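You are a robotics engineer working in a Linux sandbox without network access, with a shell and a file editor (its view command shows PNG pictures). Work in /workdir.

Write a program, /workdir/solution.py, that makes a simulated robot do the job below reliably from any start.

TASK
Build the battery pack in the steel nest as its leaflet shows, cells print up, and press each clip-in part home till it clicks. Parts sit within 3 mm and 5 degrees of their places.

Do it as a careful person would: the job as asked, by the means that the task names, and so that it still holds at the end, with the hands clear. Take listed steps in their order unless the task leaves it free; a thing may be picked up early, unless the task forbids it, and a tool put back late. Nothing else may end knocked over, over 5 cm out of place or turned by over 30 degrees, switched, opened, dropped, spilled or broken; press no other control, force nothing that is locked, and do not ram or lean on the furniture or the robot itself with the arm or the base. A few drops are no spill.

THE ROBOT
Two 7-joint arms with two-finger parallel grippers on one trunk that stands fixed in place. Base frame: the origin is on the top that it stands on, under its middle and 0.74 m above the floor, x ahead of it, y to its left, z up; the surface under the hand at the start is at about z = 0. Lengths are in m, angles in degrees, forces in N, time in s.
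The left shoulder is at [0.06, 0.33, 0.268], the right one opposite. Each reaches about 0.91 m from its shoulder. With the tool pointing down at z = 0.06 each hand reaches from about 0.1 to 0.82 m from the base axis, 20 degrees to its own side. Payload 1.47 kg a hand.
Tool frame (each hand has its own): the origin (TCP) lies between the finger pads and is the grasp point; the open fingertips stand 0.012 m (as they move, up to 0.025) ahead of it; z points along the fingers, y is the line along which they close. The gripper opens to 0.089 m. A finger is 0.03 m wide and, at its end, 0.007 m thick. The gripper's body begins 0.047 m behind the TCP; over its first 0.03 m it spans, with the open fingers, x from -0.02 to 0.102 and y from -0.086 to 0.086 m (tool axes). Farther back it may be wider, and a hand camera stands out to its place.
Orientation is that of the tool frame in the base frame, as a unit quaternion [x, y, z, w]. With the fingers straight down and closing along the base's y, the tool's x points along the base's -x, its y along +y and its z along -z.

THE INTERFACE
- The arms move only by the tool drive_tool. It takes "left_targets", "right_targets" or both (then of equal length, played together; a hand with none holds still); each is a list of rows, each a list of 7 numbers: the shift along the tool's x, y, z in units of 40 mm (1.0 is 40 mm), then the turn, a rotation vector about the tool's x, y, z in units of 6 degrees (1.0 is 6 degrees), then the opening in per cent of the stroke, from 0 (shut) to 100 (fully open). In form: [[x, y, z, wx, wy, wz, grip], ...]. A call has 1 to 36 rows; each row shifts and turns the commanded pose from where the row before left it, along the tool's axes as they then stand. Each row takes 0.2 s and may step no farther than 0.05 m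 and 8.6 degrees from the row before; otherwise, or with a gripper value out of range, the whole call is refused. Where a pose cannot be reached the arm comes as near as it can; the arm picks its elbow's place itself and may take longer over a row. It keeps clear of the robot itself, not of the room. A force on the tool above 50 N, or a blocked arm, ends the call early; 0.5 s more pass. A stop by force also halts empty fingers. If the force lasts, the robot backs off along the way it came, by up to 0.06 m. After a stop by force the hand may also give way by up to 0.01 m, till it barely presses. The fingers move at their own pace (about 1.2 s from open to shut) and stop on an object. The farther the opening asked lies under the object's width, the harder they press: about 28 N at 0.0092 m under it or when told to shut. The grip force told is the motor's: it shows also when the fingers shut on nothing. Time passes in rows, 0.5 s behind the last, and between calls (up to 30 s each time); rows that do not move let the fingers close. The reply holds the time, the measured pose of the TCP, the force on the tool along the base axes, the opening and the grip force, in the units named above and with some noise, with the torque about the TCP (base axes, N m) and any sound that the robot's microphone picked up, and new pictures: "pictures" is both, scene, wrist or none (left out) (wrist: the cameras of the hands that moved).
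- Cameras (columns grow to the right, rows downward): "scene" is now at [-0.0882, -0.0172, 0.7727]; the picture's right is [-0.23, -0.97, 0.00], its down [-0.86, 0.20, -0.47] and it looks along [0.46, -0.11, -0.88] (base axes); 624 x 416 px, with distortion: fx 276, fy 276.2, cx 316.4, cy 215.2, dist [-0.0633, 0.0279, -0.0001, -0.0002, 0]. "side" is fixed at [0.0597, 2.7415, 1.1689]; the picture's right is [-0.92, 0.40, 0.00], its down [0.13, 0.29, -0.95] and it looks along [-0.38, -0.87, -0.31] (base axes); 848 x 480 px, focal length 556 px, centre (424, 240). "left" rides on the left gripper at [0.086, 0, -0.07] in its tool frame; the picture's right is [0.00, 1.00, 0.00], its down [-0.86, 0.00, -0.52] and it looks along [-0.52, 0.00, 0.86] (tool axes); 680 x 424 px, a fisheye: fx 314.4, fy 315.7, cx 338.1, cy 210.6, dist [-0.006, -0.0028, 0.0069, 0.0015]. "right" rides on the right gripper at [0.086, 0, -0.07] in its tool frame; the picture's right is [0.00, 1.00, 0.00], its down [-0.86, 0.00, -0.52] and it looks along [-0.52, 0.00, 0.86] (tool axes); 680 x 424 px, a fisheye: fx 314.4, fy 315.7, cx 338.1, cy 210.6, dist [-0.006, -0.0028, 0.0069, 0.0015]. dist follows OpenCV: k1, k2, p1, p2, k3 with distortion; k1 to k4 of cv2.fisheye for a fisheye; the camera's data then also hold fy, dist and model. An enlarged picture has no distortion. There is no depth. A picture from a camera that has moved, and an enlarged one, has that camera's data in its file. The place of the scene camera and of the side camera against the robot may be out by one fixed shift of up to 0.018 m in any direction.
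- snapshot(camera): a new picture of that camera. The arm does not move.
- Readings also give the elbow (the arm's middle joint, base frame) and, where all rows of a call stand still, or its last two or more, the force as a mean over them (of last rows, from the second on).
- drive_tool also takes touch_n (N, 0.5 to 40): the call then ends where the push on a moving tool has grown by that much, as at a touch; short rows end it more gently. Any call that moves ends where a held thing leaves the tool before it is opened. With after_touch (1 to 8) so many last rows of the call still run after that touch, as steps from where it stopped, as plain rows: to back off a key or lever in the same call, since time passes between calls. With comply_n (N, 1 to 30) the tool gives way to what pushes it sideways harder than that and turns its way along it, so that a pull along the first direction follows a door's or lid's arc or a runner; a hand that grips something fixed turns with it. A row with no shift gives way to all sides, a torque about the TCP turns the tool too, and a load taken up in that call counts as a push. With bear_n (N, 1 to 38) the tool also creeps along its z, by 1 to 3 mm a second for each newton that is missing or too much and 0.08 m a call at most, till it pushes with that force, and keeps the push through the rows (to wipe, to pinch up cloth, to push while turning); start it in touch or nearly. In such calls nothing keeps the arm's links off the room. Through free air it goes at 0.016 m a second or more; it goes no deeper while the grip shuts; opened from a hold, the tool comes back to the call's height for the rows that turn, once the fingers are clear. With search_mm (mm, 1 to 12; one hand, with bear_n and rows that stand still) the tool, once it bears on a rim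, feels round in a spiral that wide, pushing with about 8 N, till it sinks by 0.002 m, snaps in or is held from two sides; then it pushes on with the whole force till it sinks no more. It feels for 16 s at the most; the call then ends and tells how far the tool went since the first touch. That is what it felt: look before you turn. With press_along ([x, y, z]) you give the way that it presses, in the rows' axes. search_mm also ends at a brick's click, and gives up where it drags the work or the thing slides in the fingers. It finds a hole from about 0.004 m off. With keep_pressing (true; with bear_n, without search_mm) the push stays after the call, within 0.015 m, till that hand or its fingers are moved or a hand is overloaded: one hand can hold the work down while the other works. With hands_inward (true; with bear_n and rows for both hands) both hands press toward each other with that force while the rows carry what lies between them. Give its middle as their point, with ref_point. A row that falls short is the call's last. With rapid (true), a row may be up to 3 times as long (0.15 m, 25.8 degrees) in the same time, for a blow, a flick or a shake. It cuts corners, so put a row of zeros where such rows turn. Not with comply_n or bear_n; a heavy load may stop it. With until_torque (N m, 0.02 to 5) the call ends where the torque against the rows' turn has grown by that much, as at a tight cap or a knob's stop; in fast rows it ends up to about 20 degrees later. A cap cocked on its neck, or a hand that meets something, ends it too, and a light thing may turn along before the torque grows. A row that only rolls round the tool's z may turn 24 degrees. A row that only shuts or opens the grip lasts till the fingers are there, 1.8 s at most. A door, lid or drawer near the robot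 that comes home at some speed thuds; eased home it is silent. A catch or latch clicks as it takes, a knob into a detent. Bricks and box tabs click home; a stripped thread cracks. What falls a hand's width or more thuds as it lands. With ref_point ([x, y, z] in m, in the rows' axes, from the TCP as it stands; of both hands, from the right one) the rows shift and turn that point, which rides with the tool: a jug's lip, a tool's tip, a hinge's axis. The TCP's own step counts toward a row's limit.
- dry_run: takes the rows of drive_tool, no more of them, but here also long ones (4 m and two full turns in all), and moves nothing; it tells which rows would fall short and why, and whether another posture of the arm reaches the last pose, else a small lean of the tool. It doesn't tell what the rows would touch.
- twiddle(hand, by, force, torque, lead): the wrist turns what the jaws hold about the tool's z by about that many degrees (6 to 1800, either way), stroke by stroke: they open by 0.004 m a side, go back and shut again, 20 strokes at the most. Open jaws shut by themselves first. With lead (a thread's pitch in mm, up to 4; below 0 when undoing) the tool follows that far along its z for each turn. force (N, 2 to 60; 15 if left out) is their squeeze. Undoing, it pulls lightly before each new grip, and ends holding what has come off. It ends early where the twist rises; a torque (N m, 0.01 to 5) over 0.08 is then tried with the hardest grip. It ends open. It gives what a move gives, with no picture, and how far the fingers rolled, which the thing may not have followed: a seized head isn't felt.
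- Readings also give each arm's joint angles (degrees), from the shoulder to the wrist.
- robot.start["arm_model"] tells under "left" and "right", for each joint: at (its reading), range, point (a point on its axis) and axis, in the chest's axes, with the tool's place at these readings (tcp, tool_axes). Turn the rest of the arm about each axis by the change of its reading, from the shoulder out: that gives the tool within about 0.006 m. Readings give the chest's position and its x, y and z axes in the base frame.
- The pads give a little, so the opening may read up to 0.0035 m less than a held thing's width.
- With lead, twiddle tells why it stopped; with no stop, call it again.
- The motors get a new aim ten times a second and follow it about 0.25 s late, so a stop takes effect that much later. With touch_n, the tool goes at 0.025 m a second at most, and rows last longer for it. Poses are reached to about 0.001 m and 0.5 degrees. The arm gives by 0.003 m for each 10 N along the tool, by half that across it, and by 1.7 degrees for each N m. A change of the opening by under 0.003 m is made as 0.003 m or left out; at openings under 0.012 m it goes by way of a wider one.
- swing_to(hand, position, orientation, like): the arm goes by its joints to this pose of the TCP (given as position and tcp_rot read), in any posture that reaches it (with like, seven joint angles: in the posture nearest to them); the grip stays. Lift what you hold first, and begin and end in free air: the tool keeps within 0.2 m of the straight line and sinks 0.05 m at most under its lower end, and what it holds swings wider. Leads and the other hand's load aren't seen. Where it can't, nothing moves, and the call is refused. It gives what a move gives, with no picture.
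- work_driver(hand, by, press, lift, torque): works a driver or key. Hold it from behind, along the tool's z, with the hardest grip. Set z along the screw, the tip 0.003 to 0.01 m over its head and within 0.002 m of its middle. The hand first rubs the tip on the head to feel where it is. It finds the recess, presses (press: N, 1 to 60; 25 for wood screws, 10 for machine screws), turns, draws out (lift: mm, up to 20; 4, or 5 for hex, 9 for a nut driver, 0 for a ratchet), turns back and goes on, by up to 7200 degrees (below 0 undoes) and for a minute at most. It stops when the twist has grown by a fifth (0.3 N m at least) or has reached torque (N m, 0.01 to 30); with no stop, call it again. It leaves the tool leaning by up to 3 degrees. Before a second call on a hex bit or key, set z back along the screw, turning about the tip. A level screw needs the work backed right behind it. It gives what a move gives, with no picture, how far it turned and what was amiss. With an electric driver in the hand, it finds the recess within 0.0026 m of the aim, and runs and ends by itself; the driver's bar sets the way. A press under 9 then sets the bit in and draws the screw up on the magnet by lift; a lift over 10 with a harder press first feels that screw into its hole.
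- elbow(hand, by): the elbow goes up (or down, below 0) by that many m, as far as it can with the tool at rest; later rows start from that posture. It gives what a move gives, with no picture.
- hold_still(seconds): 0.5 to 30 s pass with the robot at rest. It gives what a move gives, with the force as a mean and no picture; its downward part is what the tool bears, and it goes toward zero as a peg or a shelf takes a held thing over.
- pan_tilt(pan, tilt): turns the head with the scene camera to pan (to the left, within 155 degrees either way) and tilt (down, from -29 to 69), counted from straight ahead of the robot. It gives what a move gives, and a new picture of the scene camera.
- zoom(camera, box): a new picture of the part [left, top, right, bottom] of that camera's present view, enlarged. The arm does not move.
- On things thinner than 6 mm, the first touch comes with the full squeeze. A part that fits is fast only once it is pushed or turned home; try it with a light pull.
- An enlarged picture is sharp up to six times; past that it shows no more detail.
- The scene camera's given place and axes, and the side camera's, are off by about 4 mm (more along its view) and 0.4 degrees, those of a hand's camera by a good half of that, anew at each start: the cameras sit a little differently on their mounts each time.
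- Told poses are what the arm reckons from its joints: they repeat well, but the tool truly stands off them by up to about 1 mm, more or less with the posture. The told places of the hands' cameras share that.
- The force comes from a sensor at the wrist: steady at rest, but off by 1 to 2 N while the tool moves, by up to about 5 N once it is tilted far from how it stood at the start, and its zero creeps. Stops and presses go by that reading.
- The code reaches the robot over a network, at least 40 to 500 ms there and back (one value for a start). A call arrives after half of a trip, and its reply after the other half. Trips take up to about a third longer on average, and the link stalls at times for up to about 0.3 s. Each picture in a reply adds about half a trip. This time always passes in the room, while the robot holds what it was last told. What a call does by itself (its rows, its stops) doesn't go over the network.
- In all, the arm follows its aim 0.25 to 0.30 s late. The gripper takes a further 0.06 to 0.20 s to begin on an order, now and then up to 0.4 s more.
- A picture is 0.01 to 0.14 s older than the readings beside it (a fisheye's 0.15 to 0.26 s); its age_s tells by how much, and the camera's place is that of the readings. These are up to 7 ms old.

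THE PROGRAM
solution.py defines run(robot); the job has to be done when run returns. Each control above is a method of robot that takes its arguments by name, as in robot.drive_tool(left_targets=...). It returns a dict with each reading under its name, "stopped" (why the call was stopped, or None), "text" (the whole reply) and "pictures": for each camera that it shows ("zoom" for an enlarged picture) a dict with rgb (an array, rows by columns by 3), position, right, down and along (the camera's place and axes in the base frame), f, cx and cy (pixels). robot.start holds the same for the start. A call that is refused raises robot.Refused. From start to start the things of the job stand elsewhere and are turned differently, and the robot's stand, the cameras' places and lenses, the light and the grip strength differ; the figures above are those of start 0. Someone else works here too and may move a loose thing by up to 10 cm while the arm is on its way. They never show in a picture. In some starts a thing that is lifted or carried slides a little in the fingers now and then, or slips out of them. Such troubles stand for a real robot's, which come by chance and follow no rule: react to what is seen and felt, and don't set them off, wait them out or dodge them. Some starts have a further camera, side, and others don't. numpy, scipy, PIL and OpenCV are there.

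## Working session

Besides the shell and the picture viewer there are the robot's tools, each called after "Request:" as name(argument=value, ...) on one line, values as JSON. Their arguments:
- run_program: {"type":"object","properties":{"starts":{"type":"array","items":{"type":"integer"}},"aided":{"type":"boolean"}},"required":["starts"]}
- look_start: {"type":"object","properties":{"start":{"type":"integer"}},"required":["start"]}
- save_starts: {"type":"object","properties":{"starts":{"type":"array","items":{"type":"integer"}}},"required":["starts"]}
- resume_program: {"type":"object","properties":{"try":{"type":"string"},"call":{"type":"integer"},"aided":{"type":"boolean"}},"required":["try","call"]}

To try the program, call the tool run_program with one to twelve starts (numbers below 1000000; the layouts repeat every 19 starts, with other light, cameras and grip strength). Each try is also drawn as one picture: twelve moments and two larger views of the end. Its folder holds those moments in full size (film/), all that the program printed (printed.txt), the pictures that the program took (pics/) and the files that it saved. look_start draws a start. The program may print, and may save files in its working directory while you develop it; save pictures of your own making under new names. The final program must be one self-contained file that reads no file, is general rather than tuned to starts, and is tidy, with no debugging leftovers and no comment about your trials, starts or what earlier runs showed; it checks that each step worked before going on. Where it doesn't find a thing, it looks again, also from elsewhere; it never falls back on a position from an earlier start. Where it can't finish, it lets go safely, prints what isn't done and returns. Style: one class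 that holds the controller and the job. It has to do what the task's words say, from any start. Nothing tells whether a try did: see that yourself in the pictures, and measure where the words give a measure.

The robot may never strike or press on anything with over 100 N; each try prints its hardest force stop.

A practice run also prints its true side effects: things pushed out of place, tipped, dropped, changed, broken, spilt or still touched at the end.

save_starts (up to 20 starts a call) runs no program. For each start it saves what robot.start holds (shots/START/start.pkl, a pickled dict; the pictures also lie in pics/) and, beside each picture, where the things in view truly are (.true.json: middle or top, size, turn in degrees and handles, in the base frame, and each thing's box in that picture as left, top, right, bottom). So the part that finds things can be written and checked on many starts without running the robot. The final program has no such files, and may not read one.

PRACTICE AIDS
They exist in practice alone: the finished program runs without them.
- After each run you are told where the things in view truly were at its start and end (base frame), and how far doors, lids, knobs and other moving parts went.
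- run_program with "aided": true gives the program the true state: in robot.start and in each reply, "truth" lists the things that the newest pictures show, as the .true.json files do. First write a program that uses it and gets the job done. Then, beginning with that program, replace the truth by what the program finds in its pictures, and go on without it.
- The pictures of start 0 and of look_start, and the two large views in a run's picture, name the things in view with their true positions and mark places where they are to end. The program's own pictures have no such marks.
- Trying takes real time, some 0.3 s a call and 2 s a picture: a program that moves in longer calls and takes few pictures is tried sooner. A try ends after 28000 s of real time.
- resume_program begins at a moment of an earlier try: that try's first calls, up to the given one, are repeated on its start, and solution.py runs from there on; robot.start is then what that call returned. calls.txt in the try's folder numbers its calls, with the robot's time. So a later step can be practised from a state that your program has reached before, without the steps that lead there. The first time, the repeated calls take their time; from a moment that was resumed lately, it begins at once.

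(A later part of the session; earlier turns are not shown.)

```bash
cd /workdir/dev; cat src/70_plan.py src/80_handle.py src/90_job.py
```

```text
    # ------------------------------------------------------------------------------- planning

    def pack(self):
        """The pose of the chassis in the nest."""
        return self.parts[0].pose if self.parts[0].home else self.nest @ CHASSIS_IN_NEST

    def landmark(self):
        """The shape by which the next part's seat is found: the pack so far, in its own frame."""
        built = [solid for part in self.parts if part.home for solid in placed(DRAWINGS[part.kind], part.seat)]
        return shape_of(built or placed(DRAWINGS["nest"], inv(CHASSIS_IN_NEST)))

    def seats(self, part):
        """The goals that put the part into the pack."""
        landmark = self.landmark()
        return [Record(poses=seat[None], costs=0, landmark=landmark, origin=self.pack(), final=True, short=2.5 if part.kind == "fuse" else 0)
                for seat in twins(SHAPES[part.kind], self.pack() @ part.seat, SYMMETRIES.get(part.kind, ())) if seat[2, 2] > 0]

    def stands(self, part, turns_left, hand):
        """The goals that set the part down on the kit board, so many quarter turns from upright."""
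        if part.kind == "fuse" and turns_left == 0:
            origin = self.nest @ FUSE_IN_HOLDER
            return [Record(poses=seat[None], costs=2.5, landmark=FUSE_HOLDER, origin=origin, final=False, short=2.5)
                    for seat in twins(SHAPES["fuse"], origin, [Z])]
        shape, column = SHAPES[part.kind], self.column(hand)
        spots = carry(self.nest, lattice(spaced(-250, 250, 12), spaced(-60, 190, 12), [0]))
        room = sum(self.relief(margin + shape.size / 2, without=part)(spots) < spots[:, 2] + 1 for margin in (5, 15, 25, 40))
        on_board = self.relief(0, without=part)(spots[:, None] + shape.size / 2 * lattice([-1, 1], [-1, 1], [0])).min(1) > spots[:, 2] - 1
        dislike = 0.6 * (4 - room) + ((norm(spots - column, axis=1) - 380) / 170) ** 2 + 9 * ((room == 0) | ~on_board)
        chosen = []
        for k in np.argsort(dislike):
            if len(chosen) < 3 and dislike[k] < 9 and all(norm(spots[k] - spots[other]) > 60 for other in chosen):
                chosen.append(k)
        goals = []
        for turns in RESTING[part.kind].reshape(-1, 40, 4, 4)[:, ::4]:
            if chosen and np.abs(turns[0, 2, :3]).max() > 0.99 and turns_to_go(turns[0]) == turns_left:
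                poses = np.concatenate([shifted(turns, spots[k] - carry(turns[0], shape.corners)[:, 2].min() * Z) for k in chosen])
                inward = -np.sum(unit(poses[:, :3, 3] - column) * poses[:, :3, 2], axis=1)
                costs = 1.5 + np.repeat(dislike[chosen], len(turns)) + 2 * np.maximum(0, inward + 0.3) * (turns_left == 1)
                costs += shape.size / np.ptp(carry(turns[0], shape.corners)[:, :2], axis=0).min() / 3
                goals.append(Record(poses=poses, costs=costs, landmark=None, final=False, short=0))
        return goals

    def tightness(self, part, tools, widths):
        """How tight the fingers' ends are at each of the tool poses; infinite where they don't fit."""
        near, far = self.relief(1, without=part), self.relief(3.5, without=part)
        lean = angle_between(tools[:, :3, 2], -Z)
        cost = np.full(len(tools), np.inf)
        for width in set(widths):
            use = np.flatnonzero((widths == width) & (lean < 72))
            points = carry(tools[use], sweep_points(width, width + 2 * SIDE_ROOM))
            room, wide = ((points[..., 2] - under(points)).min(1) for under in (near, far))
            cost[use] = np.where(room < LEAST_ROOM, np.inf, 0.5 * (wide < 0) + 0.15 * np.exp(-room / 1.5) + (lean[use] / 62) ** 2 + (lean[use] / 66) ** 6)
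        return cost

    def awkwardness(self, part, hand, tools, widths):
        """The arm's posture at each of the tool poses, and how awkward it is for the arm and the hand's body."""
        cost, joints = np.full(len(tools), np.inf), np.zeros((len(tools), 7))
        grounds = (self.relief(4, without=part, columns=True), self.relief(14, without=part, columns=True),
                   self.relief(5, without=part, outskirts=True))
        for width in set(widths):
            use = np.flatnonzero(widths == width)
            points = carry(tools[use], np.vstack([HAND_BODY_POINTS, wire_points(finger_solids(width + 2 * SIDE_ROOM)[6:], 8)]))
            near, far, outside = ((points[..., 2] - under(points)).min(1) for under in grounds)
            cost[use] = np.where(near < 3, np.inf, np.exp(-near / 8) + 0.7 * (far < 0) + 3 * (outside < 0))
        use = np.flatnonzero(np.isfinite(cost))
        if len(use):
            joints[use], strain = self.postures(hand, tools[use])
            cost[use] += 0.6 * strain
        return joints, cost

    def plans(self, part, lying, hand, goals):
        """The grips with which the hand can take the part, lying like this, and bring it to one of the goals."""
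        grips, found = grips_on(part.kind), []
        taking = grips.costs + self.tightness(part, lying @ grips.tools, grips.widths)
        taking += (angle_between(lying[2, :3], grips.tools[:, :3, 1]) / 30 - 3) ** 2
        usable = np.flatnonzero(np.isfinite(taking))
        for goal in goals:
            cost = taking[usable] + self.tightness(part, shifted(goal.poses[0], goal.short * Z) @ grips.tools[usable], grips.widths[usable])
            order = np.argsort(cost)[:np.isfinite(cost).sum()]
            order = order[np.sort(np.unique(grips.families[usable[order]], return_index=True)[1])][:24 if goal.landmark else 10]
            if len(order) == 0:
                continue
            tools = np.concatenate([grips.tools[usable[order]] @ roll for roll in (np.eye(4), pose(turn=180 * Z))])
            widths, cost = np.tile(grips.widths[usable[order]], 2), np.tile(cost[order], 2)
            joints, awkward = self.awkwardness(part, hand, lying @ tools, widths)
            for k in np.flatnonzero(np.isfinite(awkward)):
                ends, strain = self.awkwardness(part, hand, goal.poses @ tools[k], np.full(len(goal.poses), widths[k]))
                total = cost[k] + awkward[k] + strain + goal.costs + np.abs(ends - joints[k]).max(1) / 250
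                total += sum(3 * np.exp(-norm(turn_between(lying @ tools[k], other)) / 25) for other in part.failed)
                if np.isfinite(total.min()):
                    found.append(Record(hand=hand, grasp=lying @ tools[k], grip=tools[k], width=widths[k], joints=joints[k],
                                        goal=goal, cost=total.min()))
        return found

    def best_plan(self, part):
        """The best way to bring the part nearer to its seat: straight there, or turned toward upright, or just into the open."""
        turns, flat = turns_to_go(part.pose), levelled(SHAPES[part.kind], part.pose)
        found = []
        for hand in HANDS:
            if all(plan.cost > 9 for plan in found):
                found += self.plans(part, part.pose, hand, self.seats(part) + self.stands(part, turns - 1, hand))
        for lying, hand in itertools.product((part.pose, flat), HANDS):
            if all(plan.cost > 14 for plan in found):
                moves = self.plans(part, lying, hand, self.stands(part, turns, hand))
                found += [Record(**{**vars(plan), "cost": plan.cost + 6}) for plan in moves]
        return min(found, key=lambda plan: plan.cost, default=None)

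    # ------------------------------------------------------------------------- handling parts

    def feel(self, hand, goal, force=3.0, step=1.5):
        """Moves gently toward the goal till something is in the way. Gives how far short of the goal that is."""
        way = unit((goal - self.aim[hand])[:3, 3])
        self.drive(hand, [goal], step, touch_n=force)
        return max(0, (goal - self.tool(hand))[:3, 3] @ way - RECOIL) if self.reading["stopped"] else 0

    def close_up(self, hand, shape, where):
        return self.photo(hand, carry(where, shape.middle[None])[0], shape.size / 2 + 12)

    def holding(self, hand):
        return self.reading[hand + "_grasp_force"] > 2 and self.gap(hand) > self.opening[hand] + 0.5

    def pick(self, part, plan):
        """Takes the part as planned and lifts it. False if it isn't in the hand then."""
        hand, shape, grasp = plan.hand, SHAPES[part.kind], plan.grasp
        up = unit(Z - grasp[2, 1] * grasp[:3, 1])
        lift = up * max(30, np.ptp(carry(part.pose, shape.corners)[:, 2]) + 14)
        self.take_over(hand)
        self.set_opening(hand, plan.width + 2 * SIDE_ROOM)
        if not self.travel(hand, shifted(grasp, lift), plan.joints, [grasp]):
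            return False
        upright = np.abs(part.pose[2, :3])
        match = self.fit(shape, part.pose, [self.close_up(hand, shape, part.pose)], self.scenery(without=part), 4,
                         np.r_[3 - 2 * upright, 0.3 + 3 * upright], FIXED)
        if match.edges < 0.55 or apart(shape, match.pose, part.pose) > 6:
            return False
        grasp = match.pose @ inv(part.pose) @ grasp
        tips = carry(plan.grasp, wire_points(fingertips(self.opening[hand]), 4))
        room = np.min(tips[:, 2] - self.relief(0, without=part)(tips)) / up[2]
        self.drive(hand, [shifted(grasp, lift * 0.6)])
        clear = self.feel(hand, shifted(grasp, 4 * up)) < 1
        beyond = room + 2 if room < 3 else 0
        short = self.feel(hand, shifted(grasp, -beyond * up), 2.5, 0.6) if clear else np.inf
        if short > beyond + 2.5:
            self.drive(hand, [shifted(grasp, lift)])
            return False
        if self.reading["stopped"]:
            grasp = shifted(grasp, (short - beyond + (room if beyond else LEAST_ROOM)) * up)
        self.drive(hand, [grasp])
        self.set_opening(hand, max(0, plan.width - SQUEEZE))
        if not self.holding(hand) or self.gap(hand) > plan.width + 3:
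            self.set_opening(hand, plan.width + 2 * SIDE_ROOM)
            self.drive(hand, [shifted(grasp, lift)], 10)
            return False
        self.load = Record(hand=hand, part=part, pose=inv(plan.grip), width=plan.width)
        self.drive(hand, [shifted(grasp, lift)], 8)
        return True

    def measure_load(self):
        """Finds how the part lies in the hand, also if it has slid or turned there. False if that doesn't show."""
        load, shape = self.load, SHAPES[self.load.part.kind]
        view = self.close_up(load.hand, shape, self.tool(load.hand) @ load.pose)
        closing = np.abs(load.pose[1, :3])

        def tried(start, play):
            return self.fit(shape, view.tool @ start, [view], [], 3, np.r_[play - (play - 0.4) * closing, 0.7 + 4 * play * closing], FIXED)
        match = tried(load.pose, 1.0)
        if match.edges < 0.72:
            pivot = pose((0, 0, finger_reach(load.width) - 5))
            starts = [pivot @ pose((x, 0, z), pitch * Y) @ inv(pivot) @ load.pose
                      for x, z, pitch in lattice((-6, 0, 6), (-6, 0, 6), (-30, -15, 0, 15, 30))]
            match = max([match] + [tried(start, 3.0) for start in starts], key=lambda m: m.evidence + 0.3 * m.colour - 0.003 * m.strain)
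        if match.edges > 0.55:
            load.pose = inv(view.tool) @ match.pose
        return match.edges > 0.55

    def load_solids(self):
        return placed(DRAWINGS[self.load.part.kind], self.load.pose) if self.load else []

    def over(self, hand, target):
        """The tool's pose straight above the target at which the fingers and their load clear all round there."""
        points = carry(target, wire_points(fingertips(self.opening[hand]) + self.load_solids(), 8))
        return shifted(target, max(10, 10 + np.max(self.relief(45)(points) - points[:, 2])) * Z)

    def sight(self, hand, target, joints, goal):
        """Goes to where the hand's camera sees the goal's landmark well on the way to the target. Gives the landmark's pose."""
        above, lens, shape = self.over(hand, target), self.robot.start["pictures"][hand], goal.landmark
        screens = finger_solids(self.gap(hand)) + HAND_BODY[:1] + self.load_solids()

        def worth(tool):
            view = Record(rgb=lens["rgb"], f=lens["f"], centre=np.array([lens["cx"], lens["cy"]]), camera=tool @ self.mount[hand], tool=tool, screens=screens)
            facing = outline_seen(shape.edges, carry(inv(goal.origin), view.camera[None, :3, 3])[0])[1]
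            shown = self.in_sight(shape, goal.origin, view, self.screens(view, []), shape.edges.points)
            return np.sqrt(np.mean(shown & facing)) - norm((tool - above)[:3, 3]) / 400
        sideways = unit(target[:3, 1] * [1, 1, 0])
        for tool in sorted((shifted(above, by * sideways + abs(by) / 3 * Z) for by in (0, -55, 55)), key=worth, reverse=True):
            if self.travel(hand, tool, joints, [above, target]):
                view = self.close_up(hand, shape, goal.origin)
                view.screens = screens
                match = self.fit(shape, goal.origin, [view], [], 5, (4, 4, 1.5, 0.15, 0.15, 1.5), FIXED)
                if match.edges > 0.5:
                    return match.pose
            if self.load and not self.holding(hand):
                break
        return None

    def insert(self, hand, target, slack):
        """Lowers the load to the target, feeling round for the way in if it lands on a rim. False if it finds none."""
        self.drive(hand, [self.over(hand, target)], 15)
        for offset in PROBES:
            aimed = shifted(target, self.nest[:3, :3] @ offset)
            self.drive(hand, [shifted(aimed, (self.aim[hand] - aimed)[2, 3] * Z)])
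            short = self.feel(hand, shifted(aimed, -1.5 * Z), 4.0, 1.2) - 1.5
            if not self.holding(hand):
                return False
            if short < slack:
                return True
            self.drive(hand, [shifted(aimed, (short + 2.5) * Z)])
        self.drive(hand, [self.over(hand, target)], 8)
        return False

    def bring(self, goal):
        """Takes the load to the goal and lets go of it there. False if it is still in the hand, or lost."""
        hand, part, width = self.load.hand, self.load.part, self.load.width
        tools = goal.poses @ inv(self.load.pose)
        joints, cost = self.awkwardness(part, hand, tools, np.full(len(tools), width))
        cost += goal.costs + np.abs(joints - self.joints(hand)).max(1) / 250
        for k in np.argsort(cost)[:min(3, np.isfinite(cost).sum())]:
            where = goal.poses[k]
            if goal.landmark:
                origin = self.sight(hand, tools[k], joints[k], goal)
                if origin is None or not self.measure_load():
                    return False
                where = origin @ inv(goal.origin) @ where
            elif not self.travel(hand, self.over(hand, tools[k]), joints[k], [tools[k]]):
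                continue
            if not self.insert(hand, where @ inv(self.load.pose), SLACK.get(part.kind, 1.5) if goal.landmark else 8):
                return False
            self.let_go()
            return True
        return False

    def let_go(self):
        """Opens the fingers and draws them up and away."""
        hand, part, width = self.load.hand, self.load.part, self.load.width
        part.pose = self.tool(hand) @ self.load.pose
        self.load = None
        self.set_opening(hand, width + 2 * SIDE_ROOM)
        here = self.aim[hand]
        self.drive(hand, [shifted(here, (self.over(hand, here) - here)[2, 3] * unit(Z - here[2, 1] * here[:3, 1]))], 8)

    def move(self, part, plan):
        """Carries the plan out; failing that, the part is set down on the kit board. True if it was let go in its seat."""
        if not self.pick(part, plan):
            part.failed.append(plan.grasp)
            return False
        hand = plan.hand
        if self.holding(hand) and self.measure_load() and self.bring(plan.goal):
            return plan.goal.final
        part.failed.append(plan.grasp)
        if self.holding(hand):
            lying = turns_to_go(part.pose)
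            for goal in self.stands(part, lying, hand):
                if self.holding(hand) and self.bring(goal):
                    return False
        part.last_seen, part.pose = carry(self.tool(hand) @ self.load.pose, SHAPES[part.kind].middle[None])[0], None
        self.load = None
        return False

    def press(self, part):
        """Presses the part home with the fingertips. True if it clicked."""
        shape, opening = SHAPES[part.kind], 0
        summit = shape.corners[shape.corners[:, 2] > shape.high[2] - 0.5]
        spot = self.pack() @ part.seat @ pose((*(summit.min(0) + summit.max(0))[:2] / 2, shape.high[2]))
        tools = np.array([spot @ pose(turn=yaw * Z) @ POINTING_DOWN @ pose((x, 0, -finger_reach(opening)))
                          for yaw in range(0, 360, 90) for x in (-9, -6, 0, 6, 9)])
        points = carry(tools, wire_points(fingertips(opening), 3))
        tight = sum(weight * ((points[..., 2] - self.relief(margin, without=part)(points)).min(1) < 1) for margin, weight in ((1, 100), (3, 3)))
        goal = Record(landmark=self.landmark(), origin=self.pack())
        for hand in self.hands():
            joints, cost = self.awkwardness(part, hand, tools, np.full(len(tools), opening))
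            cost += tight + norm((tools - spot)[:, :2, 3], axis=1) / 4 + np.abs(joints - self.joints(hand)).max(1) / 250
            for k in np.argsort(cost)[:min(2, np.sum(cost < 100))]:
                self.take_over(hand)
                self.set_opening(hand, opening)
                origin = self.sight(hand, tools[k], joints[k], goal)
                if origin is not None:
                    return self.push(hand, origin @ inv(goal.origin) @ tools[k])
        return False

    def push(self, hand, target):
        above = self.over(hand, target)
        self.drive(hand, [above], 15)
        self.sounds.clear()
        self.feel(hand, shifted(target, -2 * Z))
        for force in (10, 17, 24, 31, 38):
            if not self.sounds:
                self.drive(hand, [self.aim[hand]] * 5, bear_n=force)
        for _ in range(4):
            if not self.sounds and not self.reading["stopped"] and norm(self.force(hand)) < 46:
                self.drive(hand, [shifted(self.aim[hand], -1.5 * Z)] * 3)
        self.aim[hand] = shifted(self.tool(hand), -0.4 * self.force(hand)[2] * Z)
        self.drive(hand, [above], 8)
        return bool(self.sounds)

    # -------------------------------------------------------------------------------- the job

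    def inspect(self, part):
        """Measures the part in the nest from two sides. Gives its pose relative to its seat, or None if it isn't there."""
        shape, seat, views = SHAPES[part.kind], self.pack() @ part.seat, []
        part.pose = None
        for _ in range(2):
            views += filter(None, [self.look_at(carry(seat, shape.middle[None])[0], max(70, shape.size / 2 + 25), 230, 35, views)])
        built = self.scenery()
        if not views:
            return None
        views = self.fit(SHAPES["nest"], self.nest, views, built[len(DRAWINGS["kit board"] + DRAWINGS["holders"] + DRAWINGS["nest"]):] + placed(DRAWINGS[part.kind], seat), 4, FIXED, MOUNT_PLAY).views
        matches = [self.fit(shape, shifted(seat, rise * Z), views, built, 2.5, (1.5, 1.5, 2, 3, 3, 3), FIXED) for rise in (0, 2, 4, 7)]
        match = max(matches, key=lambda match: match.evidence)
        if match.edges < 0.55 or match.colour < 0.45:
            part.last_seen = seat[:3, 3]
            return None
        part.pose = match.pose
        return inv(seat) @ match.pose

    def install(self, part):
        """Brings the part into its seat, presses it home if it clips in, and makes sure of that."""
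        seated = False
        for _ in range(10):
            if not seated:
                if not self.locate(part):
                    return False
                plan = self.best_plan(part)
                if plan is None:
                    return False
                seated = self.move(part, plan)
                continue
            off = self.inspect(part)
            if off is not None and part.clips:
                self.press(part)
                off = self.inspect(part)
            if off is not None and norm(off[:3, 3]) < 1.5:
                part.home = True
                return True
            seated = False
        return False

    def build(self):
        if not self.find_kit():
            print("Not done: the kit board and its nest were not found.")
            return
        self.parts[5].mistaken.append(carry(self.nest, np.array([[250, 96.5, 5]]))[0])
        for part in self.survey(self.parts):
            self.locate(part)
        for k, part in enumerate(self.parts):
            if not self.install(part):
                print("Not done:", ", ".join(left.kind for left in self.parts[k:]))
                break
        if self.working:
            self.park(self.working)


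def run(robot):
    PackBuilder(robot).build()
```

```bash
cd /workdir/dev; cat harness.py mk.py lg.sh mj.py edit.py p13.py; ls /workdir /workdir/dev; ls /workdir/runs 2>/dev/null
```

```text
# ======================= development harness =======================
import time as _time, pickle as _pickle, traceback as _tb, sys as _sys
np.set_printoptions(suppress=True, linewidth=220, precision=1)
_LOG = open("log.txt", "w")
_S = Record(depth=0, calls=0, truth={}, t0=_time.time(), fits=[], n=0, b=None)
def _log(*a):
    print("  " * _S.depth, *a, sep="", file=_LOG, flush=True)
class _Robot:
    def __init__(self, robot):
        self._r, self.start, self.Refused = robot, robot.start, robot.Refused
    def __getattr__(self, name):
        def call(**kw):
            _S.calls += 1
            try: r = getattr(self._r, name)(**kw)
            except self.Refused as e:
                _log(f"#{_S.calls} {name} REFUSED {e}"); raise
            for t in (r.get("truth") or {}).get("things", []) if isinstance(r.get("truth"), dict) else (r.get("truth") or []):
                _S.truth.setdefault(t["name"], []).append((_S.calls, t))
            if name in ("drive_tool", "swing_to"):
                h = _S.b.working or "right"
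                opts = {k: v for k, v in kw.items() if "targets" not in k and name == "drive_tool"}
                extra = [l for l in r["text"].split("\n") if any(w in l.lower() for w in ("sound", "click", "thud", "crack", "heard"))]
                if opts or r["stopped"] or name == "drive_tool" and _sys._getframe(2).f_code.co_name in ("pick", "push") and _sys._getframe(1).f_code.co_name == "set_opening" or _sys._getframe(2).f_code.co_name == "push" and r[h+'_wrist_force'][2] > 5 or extra or _VERBOSE and _S.depth > 1 and _S.b.load:
                    _log(f"#{_S.calls} {name[:5]} {opts} p{1000*np.array(r[h+'_position'])} F{np.array(r[h+'_wrist_force'])} gap{1000*r[h+'_opening']:.1f} g{r[h+'_grasp_force']:.0f} {'TOUCH' if 'changed by as much' in (r['stopped'] or '') else (r['stopped'] or '')[:170]} {extra or ''}")
            if name == "dry_run" and "fall short" in r["text"]:
                _log(f"#{_S.calls} dry: {r['text'][:160]!r}")
            return r
        return call
def _pose(T):
    b = _S.b
    if T is None: return "None"
    R = inv(b.nest) @ T if b.nest is not None else T
    return f"{R[:3,3]}r{Rotation.from_matrix(R[:3,:3]).as_rotvec(degrees=True)}"
def _short(x):
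    if isinstance(x, Record):
        if hasattr(x, "kind"): return x.kind
        if hasattr(x, "edges") and hasattr(x, "pose"): return f"e{x.edges:.2f} c{x.colour:.2f} ev{x.evidence:.2f} st{x.strain:.0f} {_pose(x.pose)}" + (f" mk{x.marked:.1f}" if hasattr(x, "marked") else "")
        if hasattr(x, "grasp"): return f"{x.hand} final={x.goal.final} cost{x.cost:.1f} w{x.width:.1f} lean{angle_between(x.grasp[:3,2],-Z):.0f}/{angle_between((x.goal.poses[0]@x.grip)[:3,2],-Z):.0f} tip{carry(x.grip,np.array([[0,0,finger_reach(x.width)]]))[0]}"
        return "."
    if isinstance(x, np.ndarray) and x.shape == (4, 4): return f"{x[:3,3]}r{Rotation.from_matrix(x[:3,:3]).as_rotvec(degrees=True)}"
    if isinstance(x, (float, np.floating)): return f"{x:.2f}"
    if isinstance(x, (list, tuple)): return "[" + ",".join(_short(y) for y in x[:10]) + "]"
    if isinstance(x, np.ndarray): return "."
    return str(x)
def _wrap(name, enter=True, args=1):
    f = getattr(PackBuilder, name)
    def g(self, *a, **k):
        head = f"{name}({','.join(_short(x) for x in a[:args])})"
        if enter and name not in ("sight", "measure_load", "insert"): _log(f"{head} @{_S.calls} t{_time.time()-_S.t0:.0f}")
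        _S.depth += enter
        try: r = f(self, *a, **k)
        finally: _S.depth -= enter
        if name in ("locate", "examine", "spot"): tail = " " + _pose(a[0].pose)
        elif name == "measure_load": tail = " " + _short(self.load.pose)
        else: tail = ""
        if name in ("sight", "measure_load", "pick", "bring", "insert") and r is not None and r is not False and name != "measure_load": return r
        if name != "travel" or not r: _log(f"{'<' + name if enter else head} -> {_short(r)}{tail}")
        return r
    setattr(PackBuilder, name, g)
for _n in ("find_kit", "survey", "locate", "pick", "bring", "insert", "press", "inspect", "install", "sight", "measure_load"): _wrap(_n)
for _n in ("spot", "best_plan", "feel", "travel", "park", "push"): _wrap(_n, False)
_fit, _identify, _install = PackBuilder.fit, PackBuilder.identify, PackBuilder.install
def _overlay(b, shape, match, others, tag):
    ims = []
    for v in match.views[:3]:
        tr = b.trace(shape, match.pose, v, b.in_sight(shape, match.pose, v, b.screens(v, others), shape.edges.points), shape.size / 300)
        im = np.ascontiguousarray((255 * (v.rgb / 255.) ** 0.8).astype(np.uint8))
        sc = 400 / im.shape[0]; im = cv2.resize(im, None, fx=sc, fy=sc, interpolation=cv2.INTER_AREA)
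        if tr:
            for q, s in zip((tr.at + .5) * sc - .5, np.max(tr.strengths * np.exp(-0.5 * (tr.offsets / 1.3) ** 2), 1)):
                cv2.circle(im, (int(q[0] * 16), int(q[1] * 16)), 12, (0, 255, 255) if s > 0.25 else (255, 0, 255), -1, cv2.LINE_AA, 4)
        ims.append(im[:400])
    _S.n += 1
    if ims: cv2.imwrite(f"o{_S.n:03d}_{tag}.jpg", np.hstack(ims)[..., ::-1])
    return f"o{_S.n:03d}"
def _fit2(self, shape, start, views, others, *a, **k):
    m = _fit(self, shape, start, views, others, *a, **k)
    caller = _sys._getframe(1).f_code.co_name
    if caller == "<listcomp>": caller = _sys._getframe(2).f_code.co_name
    up = _sys._getframe(2).f_code.co_name
    if caller == "inspect" and a[0] < 3 and start[2, 3] - self.nest[2, 3] - 15 - next(p for p in self.parts if not p.home).seat[2, 3] > 1.5: pass
    elif caller != "tried" or up == "measure_load" and a[1].max() < 6:
        _log(f"fit {caller} {_overlay(self, shape, m, others, caller)} {_short(m)} d{(m.pose-start)[:3,3]}")
    return m
def _identify2(self, part, views, *a):
    m = _identify(self, part, views, *a)
    if len(views) > 1: _log(f"identify {_overlay(self, SHAPES[part.kind], m, self.scenery(without=part), 'id')} {_short(m)}")
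    return m
def _install2(self, part):
    state = {k: v for k, v in vars(self).items() if k not in ("robot", "reading")}
    _pickle.dump((state, _S.calls), open(f"state{[p is part for p in self.parts].index(True)}.pkl", "wb"))
    return _install(self, part)
_photo = PackBuilder.photo
def _photo2(self, *a):
    v = _photo(self, *a)
    if _KEEP: _pickle.dump((_S.calls, v), open(f"v{_S.calls:04d}.pkl", "wb"))
    return v
PackBuilder.fit, PackBuilder.identify, PackBuilder.install, PackBuilder.photo = _fit2, _identify2, _install2, _photo2
def run(robot):
    wrapped = _Robot(robot)
    if _RESUME: wrapped.start = _pickle.load(open(_RESUME.rsplit("/", 1)[0] + "/start.pkl", "rb"))
    _pickle.dump(dict(wrapped.start), open("start.pkl", "wb"))
    b = _S.b = PackBuilder(wrapped)
    try:
        if _RESUME:
            state, _S.calls = _pickle.load(open(_RESUME, "rb"))
            vars(b).update(state); b.reading = robot.start
            for p, q in zip(b.parts, PackBuilder(wrapped).parts): vars(p).update({k: v for k, v in vars(q).items() if k not in vars(p) or k == "seat"})
            for part in b.parts:
                if not part.home and not b.install(part): print("Not done", part.kind); break
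            b.park(b.working)
        else:
            b.build()
    except Exception:
        _log(_tb.format_exc()); print(_tb.format_exc()[-700:])
    _pickle.dump(_S.truth, open("truth.pkl", "wb"))
    print(f"calls {_S.calls} real {_time.time()-_S.t0:.0f}s home {sum(p.home for p in b.parts)}")
"""mk.py [plain] [state.pkl] : builds solution.py"""
import sys,glob
src=''.join(open(f).read() for f in sorted(glob.glob('/workdir/dev/src/*.py')))
if 'plain' not in sys.argv:
    st=[a for a in sys.argv[1:] if a.endswith('.pkl')]
    src+=f"\n_VERBOSE={'v' in sys.argv}\n_KEEP={'keep' in sys.argv}\n_RESUME={__import__('os').path.abspath(st[0]) if st else ''!r}\n"+open('/workdir/dev/harness.py').read()
    if st:
        import pickle;print('resume at call',pickle.load(open(st[0],'rb'))[1])
compile(src,'solution.py','exec');open('/workdir/solution.py','w').write(src)
#!/bin/bash
# lg.sh rundir from-pattern [maxchars]
sed -n "/$2/,\$p" /workdir/runs/$1*/log.txt | grep -v "<locate\|fit inspect.*\] *d\[ *-\?0\. \+-\?0\. \+-\?0\.\]\|fit tried\|<install\|^ *locate(\|^ *bring(" | sed -e 's/^ *//' -e "s/drive {'touch_n': \([0-9.]*\)}/t\1/" -e "s/drive {'bear_n': \([0-9.]*\)}/b\1/" -e 's/  */ /g' -e 's/\[ /[/g' -e 's/ \]/]/g' | grep -v "^feel(right) -> 0$" | cut -c1-200 | head -c ${3:-6000}
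import sys,glob,cv2,numpy as np
# mj.py run n1 n2 ... -> dev/a.png
run=glob.glob(f'/workdir/runs/{sys.argv[1]}*')[0];rows=[[]];W=1500
for n in sys.argv[2:]:
    f=glob.glob(f'{run}/o{int(n):03d}_*')[0];im=cv2.imread(f);cv2.putText(im,f.split('/')[-1][:-4],(3,14),0,0.5,(0,0,255),1)
    im=np.pad(im,((0,400-im.shape[0]),(0,2),(0,0)))[:,:W]
    if sum(i.shape[1] for i in rows[-1])+im.shape[1]>W: rows.append([])
    rows[-1].append(im)
rows=[np.hstack(r) for r in rows];w=max(r.shape[1] for r in rows)
cv2.imwrite('/workdir/dev/a.png',np.vstack([np.pad(r,((0,0),(0,w-r.shape[1]),(0,0))) for r in rows]))
def edit(p,*pairs):
    p='/workdir/dev/src/'+p+'.py' if '/' not in p else p
    s=open(p).read()
    for a,b in pairs:
        assert s.count(a)>=1,(p,a)
        s=s.replace(a,b)
    open(p,'w').write(s)
def between(p,a,b,new):
    p='/workdir/dev/src/'+p+'.py' if '/' not in p else p
    s=open(p).read();i=s.index(a);j=s.index(b,i+1) if b else len(s)
    open(p,'w').write(s[:i]+new+s[j:])
from p15 import *
def where_to(b,p,pl):
    j,c=b.awkwardness(p,pl.hand,pl.goal.poses@pl.grip,np.full(len(pl.goal.poses),pl.width));return pl.goal.poses[np.argmin(c+pl.goal.costs)]
for r in list(S)[int(sys.argv[1])::2]:
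    b,_=scene(r,0);t=time.time()
    print(r,end=' ')
    for p in b.parts:
        print(p.kind[-4:],end=':')
        for k in range(4):
            pl=b.best_plan(p)
            if not pl: print('NONE!!',end='');break
            W=where_to(b,p,pl);U=W@pl.grip;a=angle_between(pl.grasp[:3,2],-Z);c=angle_between(U[:3,2],-Z)
            print(f"{'L' if pl.hand=='left' else ''}{'F' if pl.goal.final else 's%d'%turns_to_go(W)}"+(f"[{pl.cost:.1f} w{pl.width:.0f} {a:.0f}/{c:.0f}]" if a+c>2 or pl.cost>3 else ''),end='');p.pose=W
            if pl.goal.final: break
        p.pose=b.pack()@p.seat;p.home=True;print(end=' ')
    print(round(time.time()-t),flush=True)
/workdir:
dev
pics
runs
shots
solution.py
start0

/workdir/dev:
a.png
b.png
base0.py
bund.py
bundle.py
cal.pkl
cal2.pkl
core0.py
data.py
e1.py
e2.py
e3.py
e4.py
edit.py
fit1.pkl
fit1.py
fit2.py
fits0.pkl
fits1.pkl
harness.py
items.pkl
lg.sh
lst.py
m0.png
m1.png
mj.py
mk.py
ml.py
mlog.py
models0.py
mont.py
o0.txt
o1.txt
old55.py
p1.py
p10.py
p11.py
p12.py
p13.py
p14.py
p15.py
p16.py
p17.py
p18.py
p19.py
p2.py
p3.py
p4.py
p5.py
p6.py
p7.py
p8.py
p9.py
r3.py
rect.py
rect2.py
scenes.pkl
src
t_collect.py
t_fing.py
t_reach.py
white.pkl
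002_start0
003_start0
004_start0
005_start1
006_start0
007_start0
008_start0
009_start19
009_start28
010_start20
010_start21
010_start23
010_start24
010_start25
010_start27
010_start28
010_start30
010_start31
010_start33
010_start36
010_start37
011_start19
011_start20
011_start21
011_start23
011_start24
011_start25
011_start27
011_start28
011_start30
011_start31
011_start33
011_start36
012_start21
013_start19
013_start21
014_start19
014_start21
014_start23
```

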